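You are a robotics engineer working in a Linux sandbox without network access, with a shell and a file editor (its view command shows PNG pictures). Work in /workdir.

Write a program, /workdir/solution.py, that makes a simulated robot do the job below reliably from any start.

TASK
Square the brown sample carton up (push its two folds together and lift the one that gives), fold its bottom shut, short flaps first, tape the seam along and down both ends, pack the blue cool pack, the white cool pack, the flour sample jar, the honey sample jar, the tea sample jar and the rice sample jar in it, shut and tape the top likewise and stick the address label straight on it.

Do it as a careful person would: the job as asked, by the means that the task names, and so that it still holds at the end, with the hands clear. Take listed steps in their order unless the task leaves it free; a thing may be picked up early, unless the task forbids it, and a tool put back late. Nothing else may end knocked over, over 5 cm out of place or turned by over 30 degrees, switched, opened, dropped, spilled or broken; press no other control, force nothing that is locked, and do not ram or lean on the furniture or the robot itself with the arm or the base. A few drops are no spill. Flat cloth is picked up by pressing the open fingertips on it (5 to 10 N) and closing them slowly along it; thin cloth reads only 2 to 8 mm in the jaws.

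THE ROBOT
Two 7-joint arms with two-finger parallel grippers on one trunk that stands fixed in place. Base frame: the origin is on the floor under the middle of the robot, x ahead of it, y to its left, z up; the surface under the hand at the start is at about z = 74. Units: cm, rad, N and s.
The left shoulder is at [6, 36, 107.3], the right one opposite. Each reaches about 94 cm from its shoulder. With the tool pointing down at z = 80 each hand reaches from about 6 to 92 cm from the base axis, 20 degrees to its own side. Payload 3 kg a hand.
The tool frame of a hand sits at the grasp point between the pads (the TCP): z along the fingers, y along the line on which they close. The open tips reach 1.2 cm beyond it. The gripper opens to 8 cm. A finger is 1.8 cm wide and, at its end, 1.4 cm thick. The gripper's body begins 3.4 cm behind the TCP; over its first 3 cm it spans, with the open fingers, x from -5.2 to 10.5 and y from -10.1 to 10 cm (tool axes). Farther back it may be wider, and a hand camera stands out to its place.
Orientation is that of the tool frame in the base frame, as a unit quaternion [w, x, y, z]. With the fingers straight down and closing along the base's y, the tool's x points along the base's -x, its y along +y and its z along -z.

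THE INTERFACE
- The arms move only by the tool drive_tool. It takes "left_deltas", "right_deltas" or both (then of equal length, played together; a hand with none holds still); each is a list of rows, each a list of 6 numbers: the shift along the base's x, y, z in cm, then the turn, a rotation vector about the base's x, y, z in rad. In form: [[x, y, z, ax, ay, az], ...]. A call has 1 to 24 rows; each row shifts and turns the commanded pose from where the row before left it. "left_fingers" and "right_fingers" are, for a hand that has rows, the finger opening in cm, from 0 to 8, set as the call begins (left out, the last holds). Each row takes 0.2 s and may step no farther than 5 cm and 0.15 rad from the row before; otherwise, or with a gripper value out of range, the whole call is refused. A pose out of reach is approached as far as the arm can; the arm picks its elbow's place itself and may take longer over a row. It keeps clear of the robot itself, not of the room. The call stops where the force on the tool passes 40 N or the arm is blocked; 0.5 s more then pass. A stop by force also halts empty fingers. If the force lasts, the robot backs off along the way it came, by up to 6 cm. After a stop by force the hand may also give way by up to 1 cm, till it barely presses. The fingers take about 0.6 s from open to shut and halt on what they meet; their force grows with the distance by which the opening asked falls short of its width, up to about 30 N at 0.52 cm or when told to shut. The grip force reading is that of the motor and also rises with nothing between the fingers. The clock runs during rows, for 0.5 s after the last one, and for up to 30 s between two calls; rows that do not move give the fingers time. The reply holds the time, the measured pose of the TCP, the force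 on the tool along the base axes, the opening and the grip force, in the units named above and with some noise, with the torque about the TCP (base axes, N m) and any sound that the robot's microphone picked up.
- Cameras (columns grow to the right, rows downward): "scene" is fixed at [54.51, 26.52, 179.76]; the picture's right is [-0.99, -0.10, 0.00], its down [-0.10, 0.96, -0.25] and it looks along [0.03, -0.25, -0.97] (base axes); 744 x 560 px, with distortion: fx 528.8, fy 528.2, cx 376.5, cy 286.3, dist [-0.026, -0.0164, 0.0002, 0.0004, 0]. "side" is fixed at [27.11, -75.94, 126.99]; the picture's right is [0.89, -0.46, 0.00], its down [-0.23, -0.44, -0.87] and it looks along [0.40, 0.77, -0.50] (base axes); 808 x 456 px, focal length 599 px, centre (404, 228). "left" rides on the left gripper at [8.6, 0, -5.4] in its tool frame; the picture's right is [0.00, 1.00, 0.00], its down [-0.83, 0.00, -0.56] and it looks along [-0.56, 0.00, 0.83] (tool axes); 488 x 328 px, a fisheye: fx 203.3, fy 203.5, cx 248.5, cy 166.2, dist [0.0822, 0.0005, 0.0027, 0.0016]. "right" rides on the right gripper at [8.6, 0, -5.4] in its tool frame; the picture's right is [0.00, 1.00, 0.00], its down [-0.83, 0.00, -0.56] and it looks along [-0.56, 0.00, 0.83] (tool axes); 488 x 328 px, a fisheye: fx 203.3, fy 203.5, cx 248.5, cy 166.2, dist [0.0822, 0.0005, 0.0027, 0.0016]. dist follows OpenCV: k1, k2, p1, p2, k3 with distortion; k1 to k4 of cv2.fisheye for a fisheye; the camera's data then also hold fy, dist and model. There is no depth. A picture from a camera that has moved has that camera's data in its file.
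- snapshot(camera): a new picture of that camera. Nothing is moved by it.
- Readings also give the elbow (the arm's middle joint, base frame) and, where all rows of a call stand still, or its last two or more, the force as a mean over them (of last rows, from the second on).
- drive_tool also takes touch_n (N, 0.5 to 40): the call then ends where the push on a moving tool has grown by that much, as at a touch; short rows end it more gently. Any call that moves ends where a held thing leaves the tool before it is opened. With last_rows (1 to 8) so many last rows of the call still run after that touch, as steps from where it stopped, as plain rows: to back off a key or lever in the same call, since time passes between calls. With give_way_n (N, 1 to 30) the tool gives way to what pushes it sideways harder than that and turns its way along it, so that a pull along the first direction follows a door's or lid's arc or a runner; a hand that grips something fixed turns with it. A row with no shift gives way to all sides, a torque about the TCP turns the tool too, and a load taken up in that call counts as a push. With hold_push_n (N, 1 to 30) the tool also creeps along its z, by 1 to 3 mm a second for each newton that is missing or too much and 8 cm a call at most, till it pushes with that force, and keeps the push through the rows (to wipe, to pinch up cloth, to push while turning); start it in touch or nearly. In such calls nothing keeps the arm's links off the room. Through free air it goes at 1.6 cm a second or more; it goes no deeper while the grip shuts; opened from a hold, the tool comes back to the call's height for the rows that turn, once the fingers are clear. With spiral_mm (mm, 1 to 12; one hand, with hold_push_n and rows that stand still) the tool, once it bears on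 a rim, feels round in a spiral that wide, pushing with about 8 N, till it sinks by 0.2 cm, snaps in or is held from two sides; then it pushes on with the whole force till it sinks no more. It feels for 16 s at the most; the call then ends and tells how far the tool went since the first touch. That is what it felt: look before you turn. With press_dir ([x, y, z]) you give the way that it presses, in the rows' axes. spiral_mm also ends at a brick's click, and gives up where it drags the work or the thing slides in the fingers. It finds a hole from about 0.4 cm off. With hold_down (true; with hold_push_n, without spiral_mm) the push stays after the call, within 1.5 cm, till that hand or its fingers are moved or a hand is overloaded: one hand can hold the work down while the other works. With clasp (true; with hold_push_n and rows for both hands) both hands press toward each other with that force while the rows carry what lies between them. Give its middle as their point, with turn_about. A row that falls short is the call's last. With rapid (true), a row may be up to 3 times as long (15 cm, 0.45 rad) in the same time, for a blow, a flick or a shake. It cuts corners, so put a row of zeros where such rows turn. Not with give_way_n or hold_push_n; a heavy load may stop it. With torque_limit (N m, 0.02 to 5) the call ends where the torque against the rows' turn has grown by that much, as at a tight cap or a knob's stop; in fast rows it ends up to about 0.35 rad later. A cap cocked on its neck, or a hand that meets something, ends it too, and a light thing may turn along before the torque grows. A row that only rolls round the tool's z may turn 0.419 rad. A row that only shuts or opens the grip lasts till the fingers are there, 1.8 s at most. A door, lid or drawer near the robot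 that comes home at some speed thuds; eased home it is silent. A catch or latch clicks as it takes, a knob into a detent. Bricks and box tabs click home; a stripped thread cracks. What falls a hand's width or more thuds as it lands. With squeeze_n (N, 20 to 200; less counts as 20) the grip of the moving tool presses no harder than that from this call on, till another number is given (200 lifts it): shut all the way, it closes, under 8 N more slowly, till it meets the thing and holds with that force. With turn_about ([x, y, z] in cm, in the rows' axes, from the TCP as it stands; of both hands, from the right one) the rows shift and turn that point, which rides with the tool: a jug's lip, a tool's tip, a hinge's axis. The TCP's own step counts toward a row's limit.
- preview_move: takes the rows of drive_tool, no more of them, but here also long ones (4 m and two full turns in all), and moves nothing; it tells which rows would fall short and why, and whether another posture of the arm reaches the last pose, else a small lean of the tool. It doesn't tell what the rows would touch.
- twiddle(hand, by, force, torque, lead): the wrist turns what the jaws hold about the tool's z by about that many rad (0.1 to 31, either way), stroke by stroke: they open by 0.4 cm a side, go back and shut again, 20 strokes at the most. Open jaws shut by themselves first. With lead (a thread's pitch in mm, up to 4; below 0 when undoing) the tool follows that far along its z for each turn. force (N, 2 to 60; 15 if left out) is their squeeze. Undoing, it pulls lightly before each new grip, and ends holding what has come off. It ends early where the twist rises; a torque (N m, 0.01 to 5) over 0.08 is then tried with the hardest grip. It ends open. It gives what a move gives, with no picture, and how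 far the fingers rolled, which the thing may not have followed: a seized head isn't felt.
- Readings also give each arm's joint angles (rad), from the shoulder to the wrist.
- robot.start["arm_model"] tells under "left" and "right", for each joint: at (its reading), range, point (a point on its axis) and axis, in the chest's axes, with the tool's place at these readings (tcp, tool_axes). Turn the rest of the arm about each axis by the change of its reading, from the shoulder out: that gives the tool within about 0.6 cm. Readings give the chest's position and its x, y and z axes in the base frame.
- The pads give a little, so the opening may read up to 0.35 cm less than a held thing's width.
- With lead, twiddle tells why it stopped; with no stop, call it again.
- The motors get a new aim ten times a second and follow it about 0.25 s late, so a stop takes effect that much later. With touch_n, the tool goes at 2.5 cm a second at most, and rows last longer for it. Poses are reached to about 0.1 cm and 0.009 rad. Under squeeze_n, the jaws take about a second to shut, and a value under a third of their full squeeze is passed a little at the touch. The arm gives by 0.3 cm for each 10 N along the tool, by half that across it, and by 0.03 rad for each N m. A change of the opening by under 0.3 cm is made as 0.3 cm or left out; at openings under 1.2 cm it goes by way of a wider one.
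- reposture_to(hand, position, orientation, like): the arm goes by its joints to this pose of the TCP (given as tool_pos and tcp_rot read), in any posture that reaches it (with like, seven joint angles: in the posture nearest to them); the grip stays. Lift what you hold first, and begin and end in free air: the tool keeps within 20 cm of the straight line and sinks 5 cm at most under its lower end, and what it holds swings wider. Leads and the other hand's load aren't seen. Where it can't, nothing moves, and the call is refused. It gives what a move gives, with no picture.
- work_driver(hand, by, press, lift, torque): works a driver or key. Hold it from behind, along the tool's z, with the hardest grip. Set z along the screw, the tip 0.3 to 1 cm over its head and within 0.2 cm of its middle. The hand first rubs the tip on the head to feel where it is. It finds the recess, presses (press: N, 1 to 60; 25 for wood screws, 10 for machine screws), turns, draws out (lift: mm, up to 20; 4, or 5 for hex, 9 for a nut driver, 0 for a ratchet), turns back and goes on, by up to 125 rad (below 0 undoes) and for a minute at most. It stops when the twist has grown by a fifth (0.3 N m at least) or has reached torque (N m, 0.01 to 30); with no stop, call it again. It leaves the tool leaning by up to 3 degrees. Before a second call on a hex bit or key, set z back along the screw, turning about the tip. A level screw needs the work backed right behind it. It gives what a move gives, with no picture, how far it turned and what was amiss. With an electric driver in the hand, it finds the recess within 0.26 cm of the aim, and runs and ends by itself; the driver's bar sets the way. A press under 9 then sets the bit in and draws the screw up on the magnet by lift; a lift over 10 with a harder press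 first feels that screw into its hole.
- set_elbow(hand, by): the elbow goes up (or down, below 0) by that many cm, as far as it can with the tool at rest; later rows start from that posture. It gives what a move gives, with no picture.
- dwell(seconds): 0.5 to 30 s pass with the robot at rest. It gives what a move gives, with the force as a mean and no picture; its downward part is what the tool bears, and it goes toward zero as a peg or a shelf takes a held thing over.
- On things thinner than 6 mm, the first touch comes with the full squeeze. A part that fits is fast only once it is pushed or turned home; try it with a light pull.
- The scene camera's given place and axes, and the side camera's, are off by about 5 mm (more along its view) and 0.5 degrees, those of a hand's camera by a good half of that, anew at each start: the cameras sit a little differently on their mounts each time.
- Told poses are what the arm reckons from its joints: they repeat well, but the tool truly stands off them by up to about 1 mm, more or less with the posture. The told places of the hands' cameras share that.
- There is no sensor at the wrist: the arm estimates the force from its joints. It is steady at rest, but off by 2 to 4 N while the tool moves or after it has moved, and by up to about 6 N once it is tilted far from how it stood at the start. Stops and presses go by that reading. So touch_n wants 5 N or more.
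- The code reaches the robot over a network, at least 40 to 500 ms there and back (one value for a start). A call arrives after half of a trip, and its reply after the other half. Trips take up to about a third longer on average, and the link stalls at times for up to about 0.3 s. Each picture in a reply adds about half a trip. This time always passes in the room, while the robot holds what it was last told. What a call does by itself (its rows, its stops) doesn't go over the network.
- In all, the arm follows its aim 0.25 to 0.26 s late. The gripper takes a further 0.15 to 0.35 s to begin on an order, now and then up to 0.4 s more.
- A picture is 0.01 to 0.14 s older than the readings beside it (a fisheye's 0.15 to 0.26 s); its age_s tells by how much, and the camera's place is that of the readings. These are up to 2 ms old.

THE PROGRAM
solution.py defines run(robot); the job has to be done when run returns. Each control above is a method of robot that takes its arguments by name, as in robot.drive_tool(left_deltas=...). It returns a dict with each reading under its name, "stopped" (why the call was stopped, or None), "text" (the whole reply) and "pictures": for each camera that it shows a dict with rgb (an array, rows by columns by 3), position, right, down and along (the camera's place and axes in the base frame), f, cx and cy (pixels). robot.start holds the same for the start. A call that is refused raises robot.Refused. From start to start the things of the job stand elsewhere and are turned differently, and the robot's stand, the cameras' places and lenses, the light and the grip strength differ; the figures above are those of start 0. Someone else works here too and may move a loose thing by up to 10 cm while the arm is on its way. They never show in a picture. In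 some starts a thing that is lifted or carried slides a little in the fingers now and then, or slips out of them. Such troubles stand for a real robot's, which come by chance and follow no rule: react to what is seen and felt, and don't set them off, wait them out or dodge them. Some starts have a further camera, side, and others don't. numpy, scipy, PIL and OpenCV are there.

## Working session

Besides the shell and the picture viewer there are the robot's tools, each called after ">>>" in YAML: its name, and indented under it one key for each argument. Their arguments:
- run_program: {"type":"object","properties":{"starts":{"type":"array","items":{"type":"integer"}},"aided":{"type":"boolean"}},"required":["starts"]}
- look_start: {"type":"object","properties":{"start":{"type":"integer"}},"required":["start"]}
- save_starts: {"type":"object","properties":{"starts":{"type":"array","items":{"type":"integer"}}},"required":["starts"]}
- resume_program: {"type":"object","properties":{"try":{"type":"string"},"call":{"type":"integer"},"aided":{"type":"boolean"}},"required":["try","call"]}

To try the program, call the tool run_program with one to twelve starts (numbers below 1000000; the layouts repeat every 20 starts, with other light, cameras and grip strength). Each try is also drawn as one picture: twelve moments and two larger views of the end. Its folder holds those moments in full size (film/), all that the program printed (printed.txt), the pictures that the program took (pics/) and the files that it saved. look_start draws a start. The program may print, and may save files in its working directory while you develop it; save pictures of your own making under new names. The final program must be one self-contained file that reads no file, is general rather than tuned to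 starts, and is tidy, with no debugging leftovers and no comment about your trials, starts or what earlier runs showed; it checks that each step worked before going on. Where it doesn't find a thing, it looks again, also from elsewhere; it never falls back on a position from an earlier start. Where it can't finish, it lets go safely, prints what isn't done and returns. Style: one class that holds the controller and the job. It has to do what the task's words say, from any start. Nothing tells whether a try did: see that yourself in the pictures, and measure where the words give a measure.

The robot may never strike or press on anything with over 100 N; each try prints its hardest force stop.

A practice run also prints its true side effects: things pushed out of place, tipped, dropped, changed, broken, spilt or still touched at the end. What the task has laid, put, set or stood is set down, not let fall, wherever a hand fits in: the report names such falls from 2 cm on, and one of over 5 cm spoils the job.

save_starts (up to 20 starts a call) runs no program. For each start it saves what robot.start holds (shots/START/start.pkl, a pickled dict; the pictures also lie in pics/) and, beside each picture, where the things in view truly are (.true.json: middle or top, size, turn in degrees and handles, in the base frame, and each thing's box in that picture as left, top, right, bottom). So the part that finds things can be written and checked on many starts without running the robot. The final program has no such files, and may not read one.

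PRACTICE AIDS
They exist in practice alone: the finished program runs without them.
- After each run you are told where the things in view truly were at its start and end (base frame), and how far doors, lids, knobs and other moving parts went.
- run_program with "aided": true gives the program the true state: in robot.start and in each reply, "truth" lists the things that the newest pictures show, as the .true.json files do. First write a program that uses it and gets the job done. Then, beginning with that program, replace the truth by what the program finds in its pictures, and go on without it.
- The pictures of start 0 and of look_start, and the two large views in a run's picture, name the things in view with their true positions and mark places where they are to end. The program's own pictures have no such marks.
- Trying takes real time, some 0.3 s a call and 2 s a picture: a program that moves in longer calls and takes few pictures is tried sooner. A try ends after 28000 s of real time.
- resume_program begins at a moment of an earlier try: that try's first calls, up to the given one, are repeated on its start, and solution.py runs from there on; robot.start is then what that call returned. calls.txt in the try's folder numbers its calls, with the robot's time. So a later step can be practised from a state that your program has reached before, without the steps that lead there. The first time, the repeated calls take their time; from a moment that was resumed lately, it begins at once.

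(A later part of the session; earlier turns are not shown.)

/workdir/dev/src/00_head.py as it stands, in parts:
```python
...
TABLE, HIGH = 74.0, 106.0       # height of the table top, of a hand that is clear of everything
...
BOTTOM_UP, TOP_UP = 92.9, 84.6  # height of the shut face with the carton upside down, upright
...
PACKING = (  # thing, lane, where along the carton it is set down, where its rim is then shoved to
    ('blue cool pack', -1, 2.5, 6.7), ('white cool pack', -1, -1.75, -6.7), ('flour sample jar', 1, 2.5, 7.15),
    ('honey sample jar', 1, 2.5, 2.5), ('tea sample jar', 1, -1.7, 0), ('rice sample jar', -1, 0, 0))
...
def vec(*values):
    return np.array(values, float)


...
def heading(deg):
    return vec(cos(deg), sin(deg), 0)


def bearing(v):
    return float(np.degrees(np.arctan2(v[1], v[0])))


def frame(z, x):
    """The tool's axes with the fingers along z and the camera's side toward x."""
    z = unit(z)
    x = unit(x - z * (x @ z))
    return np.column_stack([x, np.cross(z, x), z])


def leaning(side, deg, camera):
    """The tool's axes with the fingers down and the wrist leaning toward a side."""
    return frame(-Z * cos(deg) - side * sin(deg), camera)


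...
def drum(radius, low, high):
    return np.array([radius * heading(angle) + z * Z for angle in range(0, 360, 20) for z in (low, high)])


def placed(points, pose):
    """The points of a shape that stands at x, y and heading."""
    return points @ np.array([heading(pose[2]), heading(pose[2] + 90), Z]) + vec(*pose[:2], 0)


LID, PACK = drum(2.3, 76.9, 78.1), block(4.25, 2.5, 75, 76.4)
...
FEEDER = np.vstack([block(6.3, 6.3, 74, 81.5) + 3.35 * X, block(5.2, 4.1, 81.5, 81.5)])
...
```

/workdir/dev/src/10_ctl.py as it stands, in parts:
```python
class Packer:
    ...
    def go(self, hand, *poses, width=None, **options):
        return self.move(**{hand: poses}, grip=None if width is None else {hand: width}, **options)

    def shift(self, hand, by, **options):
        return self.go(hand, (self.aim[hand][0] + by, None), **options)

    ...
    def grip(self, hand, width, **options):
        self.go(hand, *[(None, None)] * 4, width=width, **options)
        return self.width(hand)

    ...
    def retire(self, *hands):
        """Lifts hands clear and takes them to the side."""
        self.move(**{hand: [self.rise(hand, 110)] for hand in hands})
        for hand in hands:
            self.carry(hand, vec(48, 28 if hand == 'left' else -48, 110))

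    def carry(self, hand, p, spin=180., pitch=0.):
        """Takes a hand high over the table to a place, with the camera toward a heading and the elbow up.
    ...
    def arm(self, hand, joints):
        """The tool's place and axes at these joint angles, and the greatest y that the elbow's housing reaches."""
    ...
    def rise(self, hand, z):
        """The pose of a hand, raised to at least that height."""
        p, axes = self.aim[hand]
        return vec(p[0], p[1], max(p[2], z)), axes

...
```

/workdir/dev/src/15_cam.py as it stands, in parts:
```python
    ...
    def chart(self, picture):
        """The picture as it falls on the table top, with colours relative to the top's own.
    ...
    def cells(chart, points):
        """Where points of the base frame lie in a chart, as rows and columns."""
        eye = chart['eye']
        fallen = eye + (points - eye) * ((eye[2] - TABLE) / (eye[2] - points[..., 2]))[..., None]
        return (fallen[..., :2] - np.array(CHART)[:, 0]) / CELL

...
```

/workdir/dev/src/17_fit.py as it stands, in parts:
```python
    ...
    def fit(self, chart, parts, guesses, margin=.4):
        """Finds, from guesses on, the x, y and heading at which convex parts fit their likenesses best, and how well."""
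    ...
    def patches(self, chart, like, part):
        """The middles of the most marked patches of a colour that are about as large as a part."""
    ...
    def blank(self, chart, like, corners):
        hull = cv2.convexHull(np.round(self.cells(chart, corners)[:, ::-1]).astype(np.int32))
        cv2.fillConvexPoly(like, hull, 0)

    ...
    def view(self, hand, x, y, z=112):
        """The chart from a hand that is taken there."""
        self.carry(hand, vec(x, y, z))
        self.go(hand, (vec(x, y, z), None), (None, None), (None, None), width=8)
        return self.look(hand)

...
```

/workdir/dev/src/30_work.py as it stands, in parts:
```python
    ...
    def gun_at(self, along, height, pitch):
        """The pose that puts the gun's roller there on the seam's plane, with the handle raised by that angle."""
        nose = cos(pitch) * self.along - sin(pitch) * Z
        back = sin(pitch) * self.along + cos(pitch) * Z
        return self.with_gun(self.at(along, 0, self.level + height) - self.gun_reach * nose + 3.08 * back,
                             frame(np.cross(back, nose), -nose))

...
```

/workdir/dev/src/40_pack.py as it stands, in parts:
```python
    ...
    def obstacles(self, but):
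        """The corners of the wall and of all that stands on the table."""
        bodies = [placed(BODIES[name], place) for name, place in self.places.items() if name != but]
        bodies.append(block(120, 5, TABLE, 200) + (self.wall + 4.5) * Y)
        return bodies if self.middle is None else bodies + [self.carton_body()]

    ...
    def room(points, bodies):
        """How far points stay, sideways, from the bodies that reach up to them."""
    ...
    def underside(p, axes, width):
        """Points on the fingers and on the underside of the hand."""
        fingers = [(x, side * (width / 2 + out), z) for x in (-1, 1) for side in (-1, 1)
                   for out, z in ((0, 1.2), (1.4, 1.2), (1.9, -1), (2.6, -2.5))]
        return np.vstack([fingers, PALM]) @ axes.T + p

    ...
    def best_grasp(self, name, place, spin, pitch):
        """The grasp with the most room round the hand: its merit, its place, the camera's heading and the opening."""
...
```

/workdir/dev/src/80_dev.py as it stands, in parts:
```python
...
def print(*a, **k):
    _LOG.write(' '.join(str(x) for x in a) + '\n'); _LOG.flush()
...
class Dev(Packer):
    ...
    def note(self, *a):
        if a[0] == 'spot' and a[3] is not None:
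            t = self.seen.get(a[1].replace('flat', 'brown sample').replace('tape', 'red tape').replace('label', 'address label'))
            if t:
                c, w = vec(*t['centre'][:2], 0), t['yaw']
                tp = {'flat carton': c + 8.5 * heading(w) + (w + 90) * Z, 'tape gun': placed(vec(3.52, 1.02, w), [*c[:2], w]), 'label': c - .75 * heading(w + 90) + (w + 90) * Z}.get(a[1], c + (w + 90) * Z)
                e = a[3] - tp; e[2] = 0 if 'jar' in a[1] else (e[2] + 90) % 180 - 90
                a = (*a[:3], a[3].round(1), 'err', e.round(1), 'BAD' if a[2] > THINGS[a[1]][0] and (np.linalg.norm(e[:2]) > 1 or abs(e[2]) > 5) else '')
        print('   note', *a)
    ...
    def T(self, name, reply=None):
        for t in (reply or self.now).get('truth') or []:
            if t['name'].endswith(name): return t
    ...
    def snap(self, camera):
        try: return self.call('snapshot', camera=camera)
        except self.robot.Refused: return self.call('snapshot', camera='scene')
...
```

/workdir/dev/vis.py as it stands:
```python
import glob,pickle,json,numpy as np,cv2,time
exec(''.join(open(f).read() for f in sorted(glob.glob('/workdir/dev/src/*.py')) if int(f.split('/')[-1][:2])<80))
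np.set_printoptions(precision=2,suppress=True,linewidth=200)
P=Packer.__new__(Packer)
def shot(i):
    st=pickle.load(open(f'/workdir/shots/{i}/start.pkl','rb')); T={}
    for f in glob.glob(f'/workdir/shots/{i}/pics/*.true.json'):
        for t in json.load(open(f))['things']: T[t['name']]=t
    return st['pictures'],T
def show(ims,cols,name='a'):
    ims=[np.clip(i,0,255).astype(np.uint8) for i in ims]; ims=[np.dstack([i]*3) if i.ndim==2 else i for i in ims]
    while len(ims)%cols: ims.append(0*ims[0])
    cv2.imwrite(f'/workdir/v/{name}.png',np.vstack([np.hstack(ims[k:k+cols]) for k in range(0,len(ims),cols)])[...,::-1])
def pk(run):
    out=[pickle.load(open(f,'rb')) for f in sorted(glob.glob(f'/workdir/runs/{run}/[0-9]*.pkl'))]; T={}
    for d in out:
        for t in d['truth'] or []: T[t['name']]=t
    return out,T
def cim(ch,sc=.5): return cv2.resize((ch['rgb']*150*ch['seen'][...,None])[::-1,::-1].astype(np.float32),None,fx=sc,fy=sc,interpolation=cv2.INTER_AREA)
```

View /workdir/v/a.png

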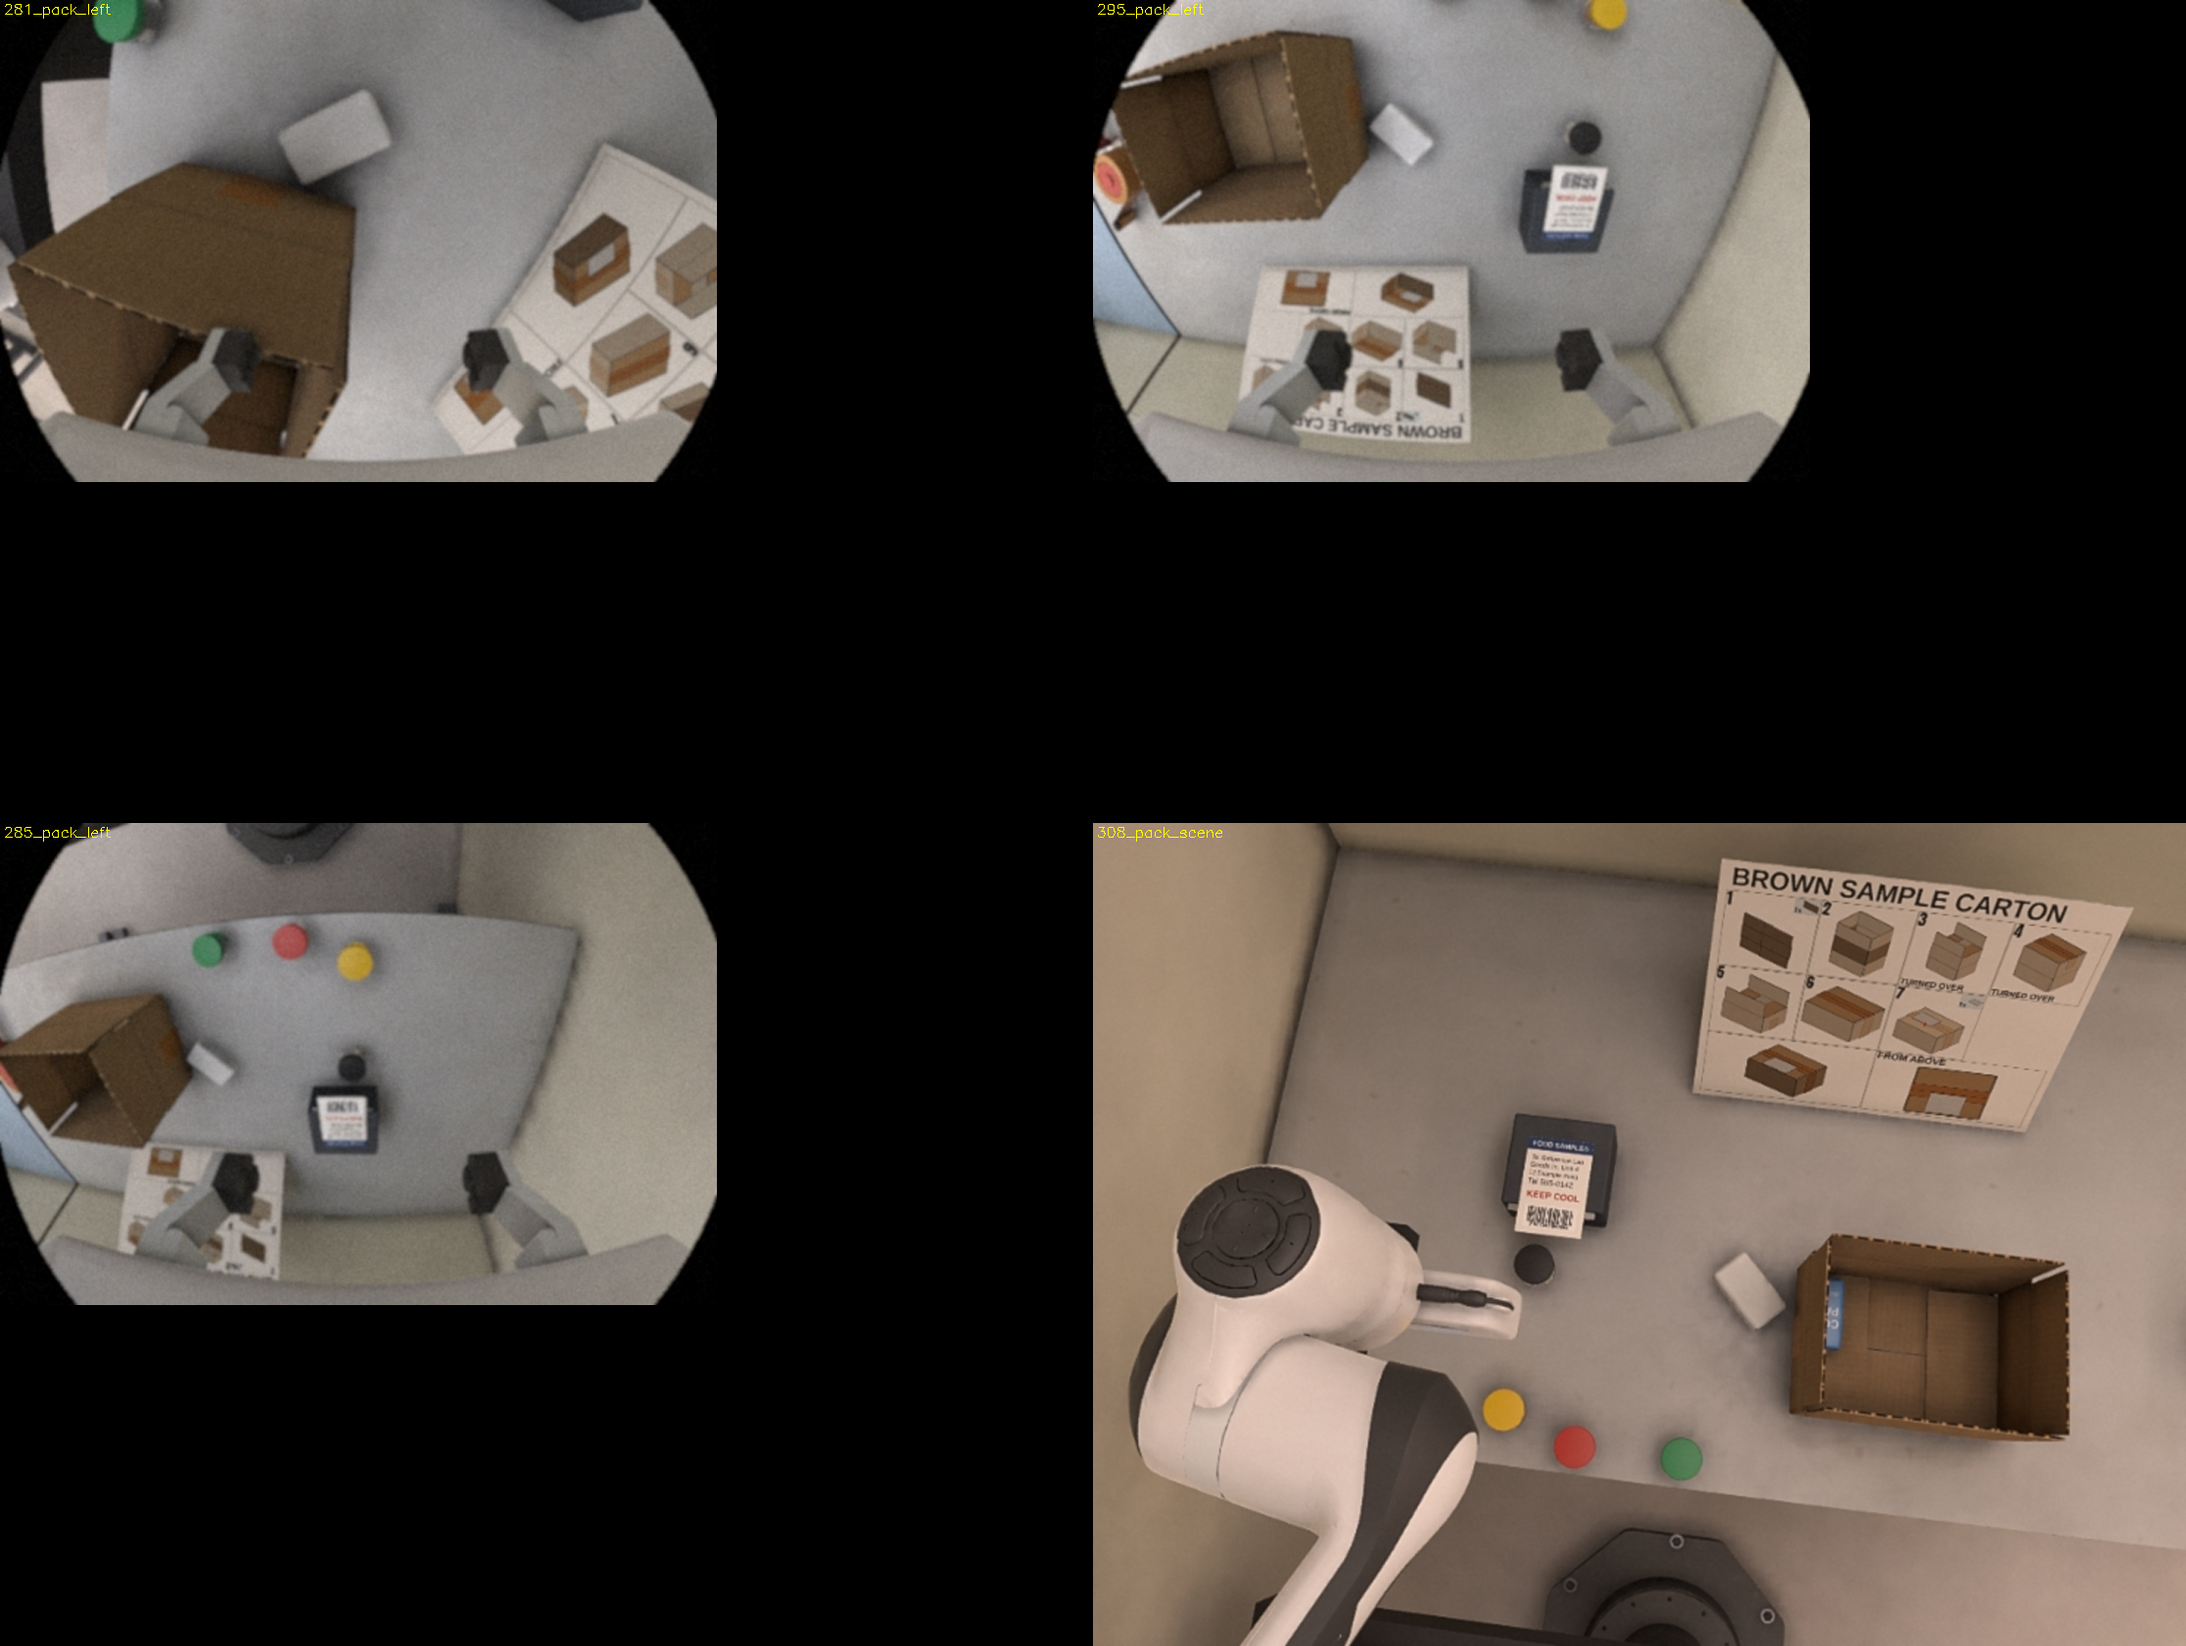

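```bash
cd /workdir/runs; grep -h -o "stopped.*" 054_start3/log.txt 054_start4/log.txt 037_start9/log.txt | head -4; grep -A6 "left the tool" 037_start9/log.txt | cut -c1-200; cat 037_start9/film.png >/dev/null; cd ../dev; cat > t2.py <<'E'
from vis import *
st=pickle.load(open('/workdir/shots/7/start.pkl','rb'))
class R: start=st
p=Packer(R); p.wall=200
def ik(hand,pose,like):
    pos,axes=pose
    def misfit(j):
        t,tool,_=p.arm(hand,j); return np.r_[t-pos,30*Rotation.from_matrix(tool@axes.T).as_rotvec(),.02*(j-like)]
    low,high=np.array(p.arms[hand]['range']).T+[[.06],[-.06]]
    r=optimize.least_squares(misfit,np.clip(like,low,high),bounds=(low,high)); return r.x,np.linalg.norm(r.fun[:6])
p.gun_reach=18.76
for level in (BOTTOM_UP,TOP_UP):
  for x in (57,58.2,60):
    p.middle=vec(x,-20,74); p.yaw=20; p.level=level; end=12.4
    a=p.gun_at(6,4,86)
    for nm,pose in (('aside',(a[0]-18*p.across,a[1])),('far',p.gun_at(end+4,4,86)),('wall',p.gun_at(end+3.5,-5.5,86))):
        q,e=ik('right',pose,np.array([-.5,.8,0,1,1.5,1.5,0])); print(level,x,nm,pose[0],q,round(e,2))
print(p.arms['right']['range'])
E
python3 t2.py; grep -h "== \(putgun\|tape\)" ../runs/054_start[45]/log.txt; ./lf 054_start5 tape 150 | head -8
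```

```text
stopped in row 4 (right hand): the held thing left the tool; the commanded pose is now the measured one
stopped in row 9 (left hand): the force on the tool passed its limit at 40 N (the readings are from after the stop); the commanded pose is now the measured one
stopped in row 9 (left hand): the force on the tool passed its limit at 40 N (the readings are from after the stop); the commanded pose is now the measured one
stopped in row 8 (left hand): the held thing left the tool; the commanded pose is now the measured one
[241] 451s pack L[53.4,-7.0,99.9] F[0,0,3] w0.0 C[45.5,-18.8,79.2]y93t90 rb=90 | ~thud | stopped in row 8 (left hand): the held thing left the tool; the commanded pose is now the measured one
TROUBLE stopped in row 8 (left hand): the held thing left the tool; the commanded pose is now the measured one
92.9 57 aside [ 70.45 -34.26 115.83] [-0.36  0.78  0.08  1.12  1.28  2.16  1.1 ] 0.0
92.9 57 far [ 74.07 -13.79 115.83] [-0.1   0.8   0.17  1.11  1.34  1.84  1.16] 0.0
92.9 57 wall [ 73.6  -13.96 106.33] [-0.09  0.88  0.15  1.18  1.31  1.82  1.  ] 0.0
92.9 58.2 aside [ 71.65 -34.26 115.83] [-0.35  0.84  0.08  1.03  1.3   2.17  1.14] 0.0
92.9 58.2 far [ 75.27 -13.79 115.83] [-0.09  0.86  0.16  1.01  1.36  1.85  1.2 ] 0.0
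92.9 58.2 wall [ 74.8  -13.96 106.33] [-0.08  0.94  0.14  1.09  1.32  1.83  1.04] 0.0
92.9 60 aside [ 73.45 -34.26 115.83] [-0.34  0.95  0.09  0.86  1.34  2.17  1.22] 0.0
92.9 60 far [ 77.07 -13.79 115.83] [-0.07  0.98  0.15  0.81  1.38  1.87  1.27] 0.0
92.9 60 wall [ 76.6  -13.96 106.33] [-0.06  1.04  0.13  0.92  1.34  1.85  1.1 ] 0.0
84.6 57 aside [ 70.45 -34.26 107.53] [-0.33  0.87  0.04  1.16  1.22  2.13  0.96] 0.0
84.6 57 far [ 74.07 -13.79 107.53] [-0.09  0.89  0.15  1.14  1.31  1.83  1.03] 0.0
84.6 57 wall [ 73.6  -13.96  98.03] [-0.07  1.02  0.12  1.14  1.29  1.81  0.91] 0.0
84.6 58.2 aside [ 71.65 -34.26 107.53] [-0.33  0.92  0.05  1.07  1.24  2.14  1.  ] 0.0
84.6 58.2 far [ 75.27 -13.79 107.53] [-0.08  0.94  0.14  1.05  1.33  1.84  1.07] 0.0
84.6 58.2 wall [ 74.8  -13.96  98.03] [-0.06  1.07  0.12  1.04  1.3   1.82  0.95] 0.0
84.6 60 aside [ 73.45 -34.26 107.53] [-0.32  1.02  0.05  0.91  1.28  2.15  1.07] 0.0
84.6 60 far [ 77.07 -13.79 107.53] [-0.06  1.05  0.13  0.87  1.35  1.86  1.14] 0.0
84.6 60 wall [ 76.6  -13.96  98.03] [-0.05  1.17  0.1   0.86  1.32  1.85  1.02] 0.0
[[-2.86234, 2.86234], [-1.72788, 1.72788], [-2.86234, 2.86234], [0.10472, 3.03687], [-2.86234, 2.86234], [-0.57596, 3.12414], [-3.64774, 2.07694]]
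== tape at call 147 qL [ 0.9  0.6  0.1  1.5 -0.2  1.   1.5] qR [-0.5  0.2 -0.   1.8  0.   1.2 -0.5]
== putgun at call 202 qL [ 0.5  0.4  0.4  1.8 -0.1  0.7 -0.4] qR [-0.6  0.1 -0.1  2.1  0.8  2.3 -0.1]
== tape2 at call 433 qL [ 1.2  0.8 -0.3  1.5  0.1  0.8  1.3] qR [-0.5  0.2 -0.1  1.8  0.   1.2 -0.5]
== putgun2 at call 487 qL [ 0.6  0.6  0.2  1.9  0.   0.5 -0.5] qR [-0.6  0.3 -0.   2.1  0.7  2.2 -0.3]
== tape at call 144 qL [ 0.9  0.7  0.   1.4 -0.2  1.   1.4] qR [-0.5 -0.1 -0.1  2.1 -0.   1.1 -0.6]
== putgun at call 198 qL [ 0.5  0.5  0.3  1.8 -0.1  0.7 -0.4] qR [-0.6  0.2 -0.1  2.   0.8  2.3 -0.1]
== tape2 at call 424 qL [ 1.2  0.8 -0.3  1.4  0.1  0.9  1.3] qR [-0.5 -0.1 -0.1  2.1 -0.   1.1 -0.6]
== putgun2 at call 478 qL [ 0.6  0.6  0.1  1.8  0.   0.6 -0.5] qR [-0.6  0.3 -0.   2.1  0.8  2.2 -0.2]
== tape at call 144 qL [ 0.9  0.7  0.   1.4 -0.2  1.   1.4] qR [-0.5 -0.1 -0.1  2.1 -0.   1.1 -0.6]
145 R[62.5,-45.9,113.6] F[1,-4,-7] w2.2g32 C[54.7,-12.0,87.6]y-160t90 G[-4.4,1.7,0.1]t59
146 R[73.0,-19.6,115.8] F[1,-3,-6] w2.2g32 C[54.6,-12.0,87.6]y-160t90 G[-4.4,1.8,0.1]t90
147 R[74.1,-13.9,115.8] F[2,-4,-4] w2.2g33 C[54.7,-12.0,87.6]y-160t90 G[-4.4,1.7,0.2]t90
   note gauge [-0.    0.29  0.02] 0.03
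149 R[73.5,-14.0,106.3] F[1,-5,-5] w2.2g32 C[54.7,-12.0,87.6]y-160t90 G[-4.4,1.8,0.1]t90
150 R[72.5,-14.4,106.3] F[2,-4,-5] w2.2g32 C[54.7,-12.0,87.6]y-160t90 G[-4.5,1.7,0.1]t90
151 R[72.2,-14.5,106.3] F[2,-4,-5] w2.2g32 C[54.7,-12.0,87.6]y-160t90 G[-4.4,1.7,0.1]t90
```

```bash
cd /workdir/dev; ./lf 054_start5 long 120 | tail -8; ./lf 054_start5 gun 150 | head -4; ./lf 054_start5 tape 135 | sed -E 's/ C\[[^ ]*//' | tail -38; grep -B1 -A8 "left the tool" ../runs/037_start9/log.txt | cut -c1-100 | tail -3; sed -n 14,18p ../runs/054_start5/log.txt | cut -c1-150; grep -h "note table" ../runs/054*/log.txt
```

```text
129 L[49.4,-22.8,94.3] F[-1,-2,10] w5.9 C[54.6,-11.9,87.6]y-160t90 kb=89 lb=91
130 L[49.4,-22.8,94.2] F[-1,0,11] w5.9 C[54.6,-11.9,87.6]y-160t90 lb=91
131 L[49.4,-22.8,94.2] F[-1,0,14] w5.9 C[54.6,-11.9,87.6]y-160t90 lb=91
132 L[49.4,-22.8,94.2] F[-1,0,14] w5.9 C[54.6,-11.9,87.6]y-160t90 lb=91
133 L[49.4,-22.9,94.2] F[-1,-1,15] w5.9 C[54.6,-12.0,87.6]y-160t90 lb=91
134 L[49.4,-22.9,94.2] F[1,-2,17] w5.9 C[54.6,-12.0,87.6]y-160t90 lb=91
   box off [ 0.5 -0.3  0. ] [ 57. -20.]
== gun at call 134 qL [ 0.9  0.7  0.   1.4 -0.2  1.   1.4] qR [-0.3 -0.4  0.   2.4  0.   1.1 -0.3]
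== gun at call 134 qL [ 0.9  0.7  0.   1.4 -0.2  1.   1.4] qR [-0.3 -0.4  0.   2.4  0.   1.1 -0.3]
135 L[49.4,-22.9,94.2] F[-1,-1,17] w5.9 R[53.3,-63.2,106.0] F[2,1,3] w8.0 C[54.7,-12.0,87.6]y-160t90 lb=91
136 R[53.3,-63.2,100.0] F[2,1,2] w8.0 C[54.6,-12.0,87.6]y-160t90 lb=91
   note spot tape gun 0.6 [ 57.3 -63.  359.8] err [ 0.4  0.2 -0.2] 
165 R[69.8,-15.3,112.9] F[3,-4,4] w2.2g32 G[-4.5,1.8,0.1]t90
   note far 0.76 top 0.80
166 R[63.6,-17.5,112.8] F[3,-5,5] w2.2g32 G[-4.5,1.7,0.1]t91 | ~rip,rip
167 L[49.4,-22.7,95.0] F[0,-1,-1] w6.0 G[-4.5,1.7,0.1]t91 lb=91
168 L[46.9,-13.4,96.0] F[0,-3,-1] w8.0 G[-4.5,1.7,0.1]t91 lb=91
169 L[54.4,-12.8,94.7] F[0,-2,-2] w8.0 G[-4.6,1.7,0.1]t91 lb=91 lw=88
170 L[54.3,-12.8,94.3] F[0,-1,-2] w8.0 G[-4.6,1.7,0.1]t91 lb=91
171 L[54.4,-12.8,94.2] F[0,0,3] w8.0 G[-4.5,1.7,0.1]t91 lb=91
172 L[54.4,-12.8,94.2] F[-1,0,6] w8.0 G[-4.5,1.7,0.1]t91 lb=91
173 L[54.4,-12.9,94.2] F[1,0,8] w8.0 G[-4.5,1.7,0.1]t91 lb=91
174 L[54.4,-12.9,94.2] F[0,0,10] w8.0 G[-4.5,1.8,0.1]t91 lb=91
175 L[54.4,-12.9,94.2] F[0,0,10] w8.0 G[-4.5,1.8,0.1]t91 lb=91
176 L[54.4,-12.9,94.2] F[0,0,12] w8.0 G[-4.5,1.8,0.1]t91 lb=91
177 R[53.7,-21.2,112.6] F[3,-4,10] w2.2g32 G[-4.5,1.7,0.2]t90 lb=91 | ~rip,rip
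178 R[42.8,-25.1,110.2] F[2,-2,2] w2.2g32 G[-4.4,1.9,0.2]t90 lb=91 | ~rip
179 R[33.9,-28.4,107.8] F[3,-5,2] w2.2g32 G[-4.4,1.8,0.1]t90 lb=91 | ~rip,rip
180 R[32.2,-28.9,107.6] F[2,-5,-5] w2.2g32 G[-4.4,1.7,0.1]t90 lb=91
181 R[31.2,-29.3,106.4] F[2,-3,-6] w2.2g32 G[-4.4,1.7,0.1]t90 lb=91
   note gauge [-0.01 -0.13 -0.32] -0.05
183 R[31.4,-29.2,106.4] F[2,-3,-6] w2.2g32 G[-4.5,1.7,0.1]t90 lb=91
184 R[31.7,-29.1,106.4] F[2,-3,-5] w2.2g32 G[-4.4,1.7,0.1]t90 lb=91
185 R[32.0,-29.0,106.4] F[2,-3,-5] w2.2g32 G[-4.4,1.7,0.1]t90 lb=91
186 R[32.3,-28.8,106.5] F[3,-4,-5] w2.2g32 G[-4.5,1.7,0.1]t90 lb=91
187 R[32.6,-28.7,106.4] F[2,-3,-5] w2.2g32 G[-4.4,1.7,0.1]t90 lb=91
188 R[32.9,-28.6,106.4] F[2,-4,-5] w2.2g32 G[-4.5,1.7,0.1]t90 lb=91
189 R[33.2,-28.6,106.4] F[2,-4,-5] w2.2g32 G[-4.4,1.7,0.1]t90 lb=91
190 R[33.4,-28.5,106.4] F[0,-5,-4] w2.2g32 G[-4.4,1.7,0.1]t90 lb=91
   note near 0.84
191 R[33.6,-28.4,106.4] F[-2,-6,-5] w2.2g32 G[-4.4,1.6,0.1]t90 lb=91 | ~rip
192 R[33.6,-28.4,104.7] F[-1,-5,-4] w2.2g32 G[-4.4,1.6,0.1]t90 lb=91
193 R[33.6,-28.4,103.2] F[-1,-5,-4] w2.2g32 G[-4.5,1.6,0.1]t90 lb=91
194 R[33.6,-28.4,101.8] F[-2,-6,-4] w2.2g32 G[-4.5,1.6,0.1]t90 lb=91
195 R[35.7,-27.6,103.3] F[-2,-6,-6] w2.2g32 G[-4.5,1.6,0.1]t90 lb=91 | ~snap
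196 R[31.1,-29.3,113.8] F[2,-5,-6] w2.2g32 G[-4.5,1.5,0.1]t90 lb=91
197 R[43.0,-44.2,113.8] F[2,-4,-6] w2.2g32 G[-4.5,1.7,0.1]t90 lb=91
198 L[54.4,-12.8,96.4] F[-2,-2,-3] w8.0 G[-4.5,1.7,0.1]t90 lb=91 lw=88
   box off [ 0.6 -0.3  0. ] [ 57. -20.]
== putgun at call 198 qL [ 0.5  0.5  0.3  1.8 -0.1  0.7 -0.4] qR [-0.6  0.2 -0.1  2.   0.8  2.3 -0.1]
[240] 449s pack L[57.0,11.3,99.8] F[-1,-1,1] w4.5 C[45.5,-18.8,79.2]y93t90 lw=88
[241] 451s pack L[53.4,-7.0,99.9] F[0,0,3] w0.0 C[45.5,-18.8,79.2]y93t90 rb=90 | ~thud | stopped in 
TROUBLE stopped in row 8 (left hand): the held thing left the tool; the commanded pose is now the me
   note spot tea sample jar 0.83 [51.4 10.5 31.1] err [-0.1  0.4  0. ] 
   note spot rice sample jar 0.83 [60.  23.9 40.6] err [-0.   0.3  0. ] 
   note table 34.99999999999993 55.800000000002 84.59999999999974
[10] 18s survey L[58.0,26.1,111.9] F[1,-1,0] w8.0 C[62.2,-9.3,74.2]y-99t0
[11] 19s survey L[48.0,28.0,110.0] F[1,0,-2] w8.0 R[58.0,-30.0,112.1] F[2,1,2] w8.0 C[62.2,-9.3,74.2]y-99t0
   note table 34.799999999999926 60.40000000000205 83.99999999999974
   note table 30.39999999999994 55.800000000002 83.79999999999976
   note table 35.39999999999992 60.40000000000205 72.99999999999979
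   note table 34.99999999999993 55.800000000002 84.59999999999974
   note table 45.19999999999989 55.600000000001984 93.59999999999971
   note table 34.799999999999926 60.80000000000206 89.19999999999973
```

```bash
cd /workdir/dev
cat > v4.py <<'E'
from vis import *
import sys
from multiprocessing import Pool
def white(chart,mode):
    light=chart['rgb'].mean(axis=2); tint=chart['rgb']/light[...,None]-1; st=np.linalg.norm(tint,axis=2)
    if mode==0: like=np.clip((light-1.02)/.2,0,1)
    elif mode==1: like=np.clip((light-.9)/.25,0,1)
    elif mode==2:
        loc=cv2.resize(ndimage.median_filter(light[::4,::4],17),light.shape[::-1]); like=np.clip((light/np.clip(loc,.75,1.05)-1.0)/.18,0,1)
    elif mode==3: like=np.clip((light-.88)/.3,0,1)
    return np.where(chart['seen'],like*np.clip((.3-st)/.1,0,1),0).astype(np.float32)
def one(f):
    d=pickle.load(open(f,'rb')); T={t['name']:t for t in d['truth'] or []}
    if 'white cool pack' not in T or 'address label' not in T and 0: return
    P.edge=30; t=T['white cool pack']; c=vec(*t['centre'][:2],t['yaw']+90)
    if t['centre'][2]>75.5: return
    try: ch=P.chart(d['pic'])
    except Trouble: return
    cell=P.cells(ch,vec(*t['centre'])).astype(int)
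    if not ch['seen'][tuple(np.clip(cell,0,np.array(ch['seen'].shape)-1))]: return
    out=[]
    for m in range(4):
        like=white(ch,m)
        if 'address label' in T:
            l=T['address label']; P.blank(ch,like,placed(FEEDER,vec(*l['centre'][:2],0)-.75*heading(l['yaw']+90)+(l['yaw']+90)*Z))
        s,pose=P.fit(ch,[(like,PACK)],[c]); e=np.linalg.norm(pose[:2]-c[:2])
        P.blank(ch,like,placed(PACK*(1.3,1.5,1),c))
        g=[vec(*p[:2],y) for p in P.patches(ch,like,PACK) if 29<p[0]<85 and p[1]<50 for y in range(0,180,20)]
        fs,fp=P.fit(ch,[(like,PACK)],g)
        out.append((s,e,fs))
    return f,np.array(out)
fs=sorted(glob.glob('/workdir/runs/05[34]*/[0-9]*_left.pkl')+glob.glob('/workdir/runs/038*/[0-9]*_left.pkl')[::3])
with Pool(8) as p: R=[r for r in p.map(one,fs) if r]
A=np.array([r[1] for r in R]); print(len(A))
for m in range(4): print(m,'true pct',np.percentile(A[:,m,0],[0,5,20,50]),'err',np.percentile(A[:,m,1],[50,90,100]),'false',np.percentile(A[:,m,2],[50,90,97,100]))
for f,o in R:
    if o[0,0]<.5: print(f[14:],o[:,0],o[:,2])
E
nproc; time python3 v4.py
```

```text
2
39
0 true pct [0.35 0.41 0.48 0.6 ] err [0.61 1.01 1.88] false [0.24 0.37 0.42 0.43]
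1 true pct [0.39 0.47 0.53 0.63] err [0.57 0.93 1.6 ] false [0.34 0.39 0.41 0.41]
2 true pct [0.41 0.47 0.52 0.64] err [0.54 0.83 1.04] false [0.39 0.49 0.56 0.57]
3 true pct [0.36 0.46 0.52 0.61] err [0.57 0.91 1.58] false [0.32 0.39 0.4  0.4 ]
038_start11/002_s_left.pkl [0.47 0.55 0.54 0.54] [0.21 0.36 0.3  0.32]
038_start5/002_s_left.pkl [0.49 0.55 0.51 0.53] [0.17 0.32 0.24 0.29]
053_start0/279_pack_left.pkl [0.45 0.54 0.51 0.51] [0.26 0.33 0.35 0.3 ]
053_start0/294_pack_left.pkl [0.44 0.53 0.47 0.52] [0.43 0.41 0.44 0.39]
054_start10/250_pack_left.pkl [0.49 0.58 0.65 0.56] [0.36 0.4  0.41 0.39]
054_start10/281_pack_left.pkl [0.36 0.51 0.54 0.48] [0.11 0.2  0.4  0.19]
054_start10/285_pack_left.pkl [0.41 0.43 0.51 0.42] [0.32 0.36 0.38 0.34]
054_start10/290_pack_left.pkl [0.35 0.39 0.41 0.36] [0.   0.14 0.   0.12]
054_start10/295_pack_left.pkl [0.44 0.49 0.51 0.48] [0.  0.  0.5 0.1]
054_start5/005_survey_left.pkl [0.43 0.49 0.44 0.46] [0.22 0.34 0.35 0.31]
real	0m19.257s
user	0m36.089s
sys	0m0.937s
```

```bash
cd /workdir/dev; cat > xj.py <<'E'
WRIST = np.vstack([drum(7, -16, -22), drum(7, -28, -28)])[::2]
def tip(self, name):
    def pose(x, y, way):
        return vec(x, y, 77.1), leaning(-heading(way), 58, heading(way))
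    def merit(option):
        p, axes = pose(*option)
        points = np.vstack([self.underside(p, axes, 7.4), WRIST @ axes.T + p, placed(drum(3, TABLE, TABLE)[::6], p)])
        return min(self.room(points, bodies), 3) - np.linalg.norm(p[:2] - self.aim['left'][0][:2]) / 40
    bodies = self.obstacles(but=name)
    t0 = time.time()
    best = max(((x, y, bearing(vec(x - 6, y - 36)) + turn) for x in np.arange(max(self.edge + 5, 45), 76, 3) for y in range(0, 34, 3)
               for turn in (-10, 15, 40)), key=merit)
    p, axes = pose(*best)
    print('   tip at', np.round(best, 1), merit(best), time.time() - t0)
    self.shift('left', 3 * Z, step=1.5)
    self.go('left', self.rise('left', 87))
    self.carry('left', p, best[2])
    self.go('left', (p + 12 * Z, None), (p + 6 * Z, axes), (p + 1.5 * Z, axes), step=2)
    self.go('left', (p - .6 * Z, axes), step=.3, touch_n=8)
    self.grip('left', 7.4)
    self.shift('left', -4 * axes[:, 2] + Z, step=1.5)
    self.go('left', (self.aim['left'][0] + 10 * Z, None), (p + 22 * Z, frame(-Z, heading(best[2]))))
    self.places[name] = vec(*best)
    t = self.T(name, self.snap('left')); print('   after', t)
    if t: self.places[name] = vec(*t['centre'][:2], best[2])
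    return best[2]
def grasp(self, name, way):
    x, y, _ = self.places[name]; h = bearing(vec(x - 6, y - 36)); way = (way - h + 22) % 360 + h - 22
    self.carry('left', vec(x, y, 0), way)
    self.go('left', (vec(x, y, 83), None), width=7.4)
    self.go('left', (vec(x, y, 76.4), None), step=.5, touch_n=10)
    print('   w', self.grip('left', 0))
def views(self):
    for x, y, z in ((40, 15, 112), (50, 25, 104)): self.view('left', x, y, z)
    self.retire('left'); self.snap('scene')
def exp(self):
    way = {}
    for name, *_ in PACKING[2:]:
        grasp(self, name, self.best_grasp(name, self.places[name], 180, 0)[2]); way[name] = tip(self, name)
    views(self)
    for name, *_ in PACKING[2:]:
        grasp(self, name, way[name]); way[name] = tip(self, name)
    views(self)
    for name, *_ in PACKING[2:]:
        grasp(self, name, self.best_grasp(name, self.places[name], 180, 0)[2]); way[name] = tip(self, name)
    views(self)
    for name, *_ in PACKING[2:4]:
        grasp(self, name, way[name]); way[name] = tip(self, name)
    views(self)
Dev.steps = lambda self: [('survey', self.survey), ('exp', lambda: exp(self))]
E
./b notruth rows=24 budget=400 x=xj.py
```

```text
(no output)
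```

>>> run_program:
  starts: [5]
  aided: true

```text
start 5: the program ran to its end; ended at 76 s after 36 calls; force stops 0; side effects: out honey is still touched; picture: runs/055_start5/film.png
truly, at the start (base frame, cm): brown sample carton middle [62.2, -9.3, 74.2], turned -99.0 degrees; blue cool pack middle [43.1, 29.0, 75.2], turned 154.0 degrees; brown sample carton inside top [57.8, -8.6, 82.8], turned -99.0 degrees; white cool pack middle [59.5, 38.8, 75.2], turned 142.0 degrees; flour sample jar middle [43.6, 9.7, 76.0], turned -117.0 degrees; honey sample jar middle [73.2, 26.4, 76.0], turned -91.0 degrees; tea sample jar middle [51.5, 10.1, 76.0], turned 105.0 degrees; rice sample jar middle [60.0, 23.6, 76.0], turned -81.0 degrees; address label middle [67.8, 15.6, 81.5], turned -90.0 degrees; brown sample carton front top flap middle [71.5, -10.8, 74.2], turned to 0.0 degrees (shut 90.0, open 0.0); brown sample carton left top flap middle [71.6, -7.3, 74.9], turned to 0.0 degrees (shut 90.0, open 0.0); brown sample carton left wall middle [62.8, -5.8, 74.9], turned to 2.0 degrees (shut 90.0, open 0.0); brown sample carton back top flap middle [68.8, -27.6, 75.2], turned to 0.0 degrees (shut 90.0, open 0.0); brown sample carton back wall middle [59.5, -26.1, 75.2], turned to 178.0 degrees (shut 90.0, open 0.0); brown sample carton left bottom flap middle [53.9, -4.4, 74.9], turned to 0.0 degrees (shut 90.0, open 0.0); brown sample carton front bottom flap middle [52.9, -7.8, 74.2], turned to 0.0 degrees (shut 90.0, open 0.0)
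truly, at the end (base frame, cm): brown sample carton middle [62.2, -9.3, 74.2], turned -99.0 degrees; blue cool pack middle [43.1, 29.0, 75.2], turned 154.0 degrees; brown sample carton inside top [57.8, -8.6, 82.8], turned -99.0 degrees; white cool pack middle [59.5, 38.8, 75.2], turned 142.0 degrees; flour sample jar middle [44.3, 6.0, 76.3], turned 91.0 degrees; honey sample jar middle [44.8, 18.2, 105.1], turned -32.0 degrees; tea sample jar middle [51.5, 10.1, 76.0], turned 105.0 degrees; rice sample jar middle [60.0, 23.6, 76.0], turned -81.0 degrees; address label middle [67.8, 15.6, 81.5], turned -90.0 degrees; brown sample carton back wall middle [59.5, -26.1, 75.2], turned to 178.0 degrees (shut 90.0, open 0.0); brown sample carton right wall middle [58.9, -29.6, 74.5], turned to 2.0 degrees (shut 90.0, open 0.0); brown sample carton back bottom flap middle [50.2, -24.6, 75.2], turned to 0.0 degrees (shut 90.0, open 0.0); label feeder middle [70.4, 15.6, 77.7], turned -90.0 degrees; brown sample carton right bottom flap middle [50.1, -28.1, 74.5], turned to -0.0 degrees (shut 90.0, open 0.0); brown sample carton back top flap middle [68.8, -27.6, 75.2], turned to 0.0 degrees (shut 90.0, open 0.0); brown sample carton right top flap middle [67.8, -31.0, 74.5], turned to -0.0 degrees (shut 90.0, open 0.0)
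truly, parts that move: brown sample carton front top flap turns from 90 (shut) to 0 (open) degrees: 0 at the start, 0 to 0 on the way, 0 at the end; brown sample carton left top flap turns from 90 (shut) to 0 (open) degrees: 0 at the start, 0 to 0 on the way, 0 at the end; brown sample carton left wall turns from 90 (shut) to 0 (open) degrees: 2 at the start, 2 to 2 on the way, 2 at the end; brown sample carton back top flap turns from 90 (shut) to 0 (open) degrees: 0 at the start, 0 to 0 on the way, 0 at the end; brown sample carton back wall turns from 90 (shut) to 0 (open) degrees: 178 at the start, 178 to 178 on the way, 178 at the end; brown sample carton left bottom flap turns from 90 (shut) to 0 (open) degrees: 0 at the start, 0 to 0 on the way, 0 at the end; brown sample carton front bottom flap turns from 90 (shut) to 0 (open) degrees: 0 at the start, 0 to 0 on the way, 0 at the end; brown sample carton right bottom flap turns from 90 (shut) to 0 (open) degrees: -0 at the start, -0 to -0 on the way, -0 at the end
```

```bash
cd /workdir/dev; ./lf 055 exp 260 | sed -E 's/ C\[[^ ]*//' | tail -32
```

```text
== exp at call 11 qL [ 0.2 -0.4  0.   2.4  0.   1.1  0.2] qR [-0.2 -0.1  0.3  2.1  0.   1.2  0.1]
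12 L[43.6,10.0,106.0] F[2,0,0] w8.0 R[58.0,-30.0,112.0] F[1,-1,1] w8.0
13 L[43.5,10.2,83.0] F[-1,-1,-1] w7.4 lw=2
14 L[43.6,10.2,76.4] F[1,0,-2] w7.4 lw=2
15 L[43.6,10.2,76.4] F[1,-1,-1] w4.3g32 lw=2
   w 4.29
   tip at [45.   6.   2.4] 2.55 0.28
16 L[43.6,10.2,79.4] F[1,0,-2] w4.3g32 lw=2
17 L[43.6,10.2,87.0] F[1,-3,-3] w4.3g32 lw=2
18 L[43.6,10.2,106.0] F[1,-2,-3] w4.3g31
19 L[45.0,6.0,106.0] F[0,-2,0] w4.3g32 R[58.1,-30.0,112.0] F[1,0,1] w8.0 lw=2
20 L[45.0,6.0,78.7] F[-1,0,-3] w4.3g32 lw=2
21 L[45.0,6.0,76.9] F[-1,-1,-2] w4.3g32 lw=2 | stopped in row 7 (left hand): the force on the tool changed by as much as was asked
   MOVED flour sample jar [43.6  9.7 76. ] -> [44.3  6.  76.3] yaw 91.0 tilt 87
22 L[45.0,6.0,76.9] F[-1,-1,-3] w7.4 lw=2
23 L[41.6,5.9,80.0] F[-1,-2,-3] w7.4 lw=2
24 L[44.9,5.9,99.2] F[1,-1,-2] w7.4 lw=2
   after {'name': 'flour sample jar', 'centre': [44.3, 6.0, 76.3], 'size': [4.7, 4.7, 4.1], 'yaw': 91.0, 'tilt': 87, 'foot_top_z': [73.0, 79.5]}
26 L[45.0,6.0,106.0] F[0,-1,-2] w7.4 lw=2
27 L[73.2,26.2,106.0] F[1,-2,-1] w7.4 R[58.1,-30.0,112.0] F[1,-2,1] w8.0
28 L[73.3,26.1,83.0] F[0,-1,-2] w7.4 lw=2
29 L[73.3,26.0,76.6] F[0,-3,3] w7.4 lw=2
30 L[73.3,26.1,76.6] F[1,0,4] w4.6g32 lw=2
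   w 4.59
   tip at [ 45.   18.  -34.8] 1.09 0.28
31 L[73.2,26.1,79.4] F[1,-1,-1] w4.6g32 lw=2
32 L[73.2,26.0,87.0] F[1,-1,-2] w4.6g32 lw=2
33 L[73.2,26.1,106.0] F[1,0,-2] w4.6g32
34 L[45.0,18.0,106.0] F[1,0,-1] w4.6g32 R[58.1,-30.0,112.0] F[2,0,1] w8.0
35 L[45.0,18.0,105.7] F[1,-2,-2] w4.6g32 elb-0.3 | the left forearm leant on something,up to 62 N | hardest press of base,trunk or arm so far: 49 N | stopped in row 1 (left hand): the arm was blocked (forearm on something outside)
TROUBLE stopped in row 1 (left hand): the arm was blocked (forearm on something outside)
```

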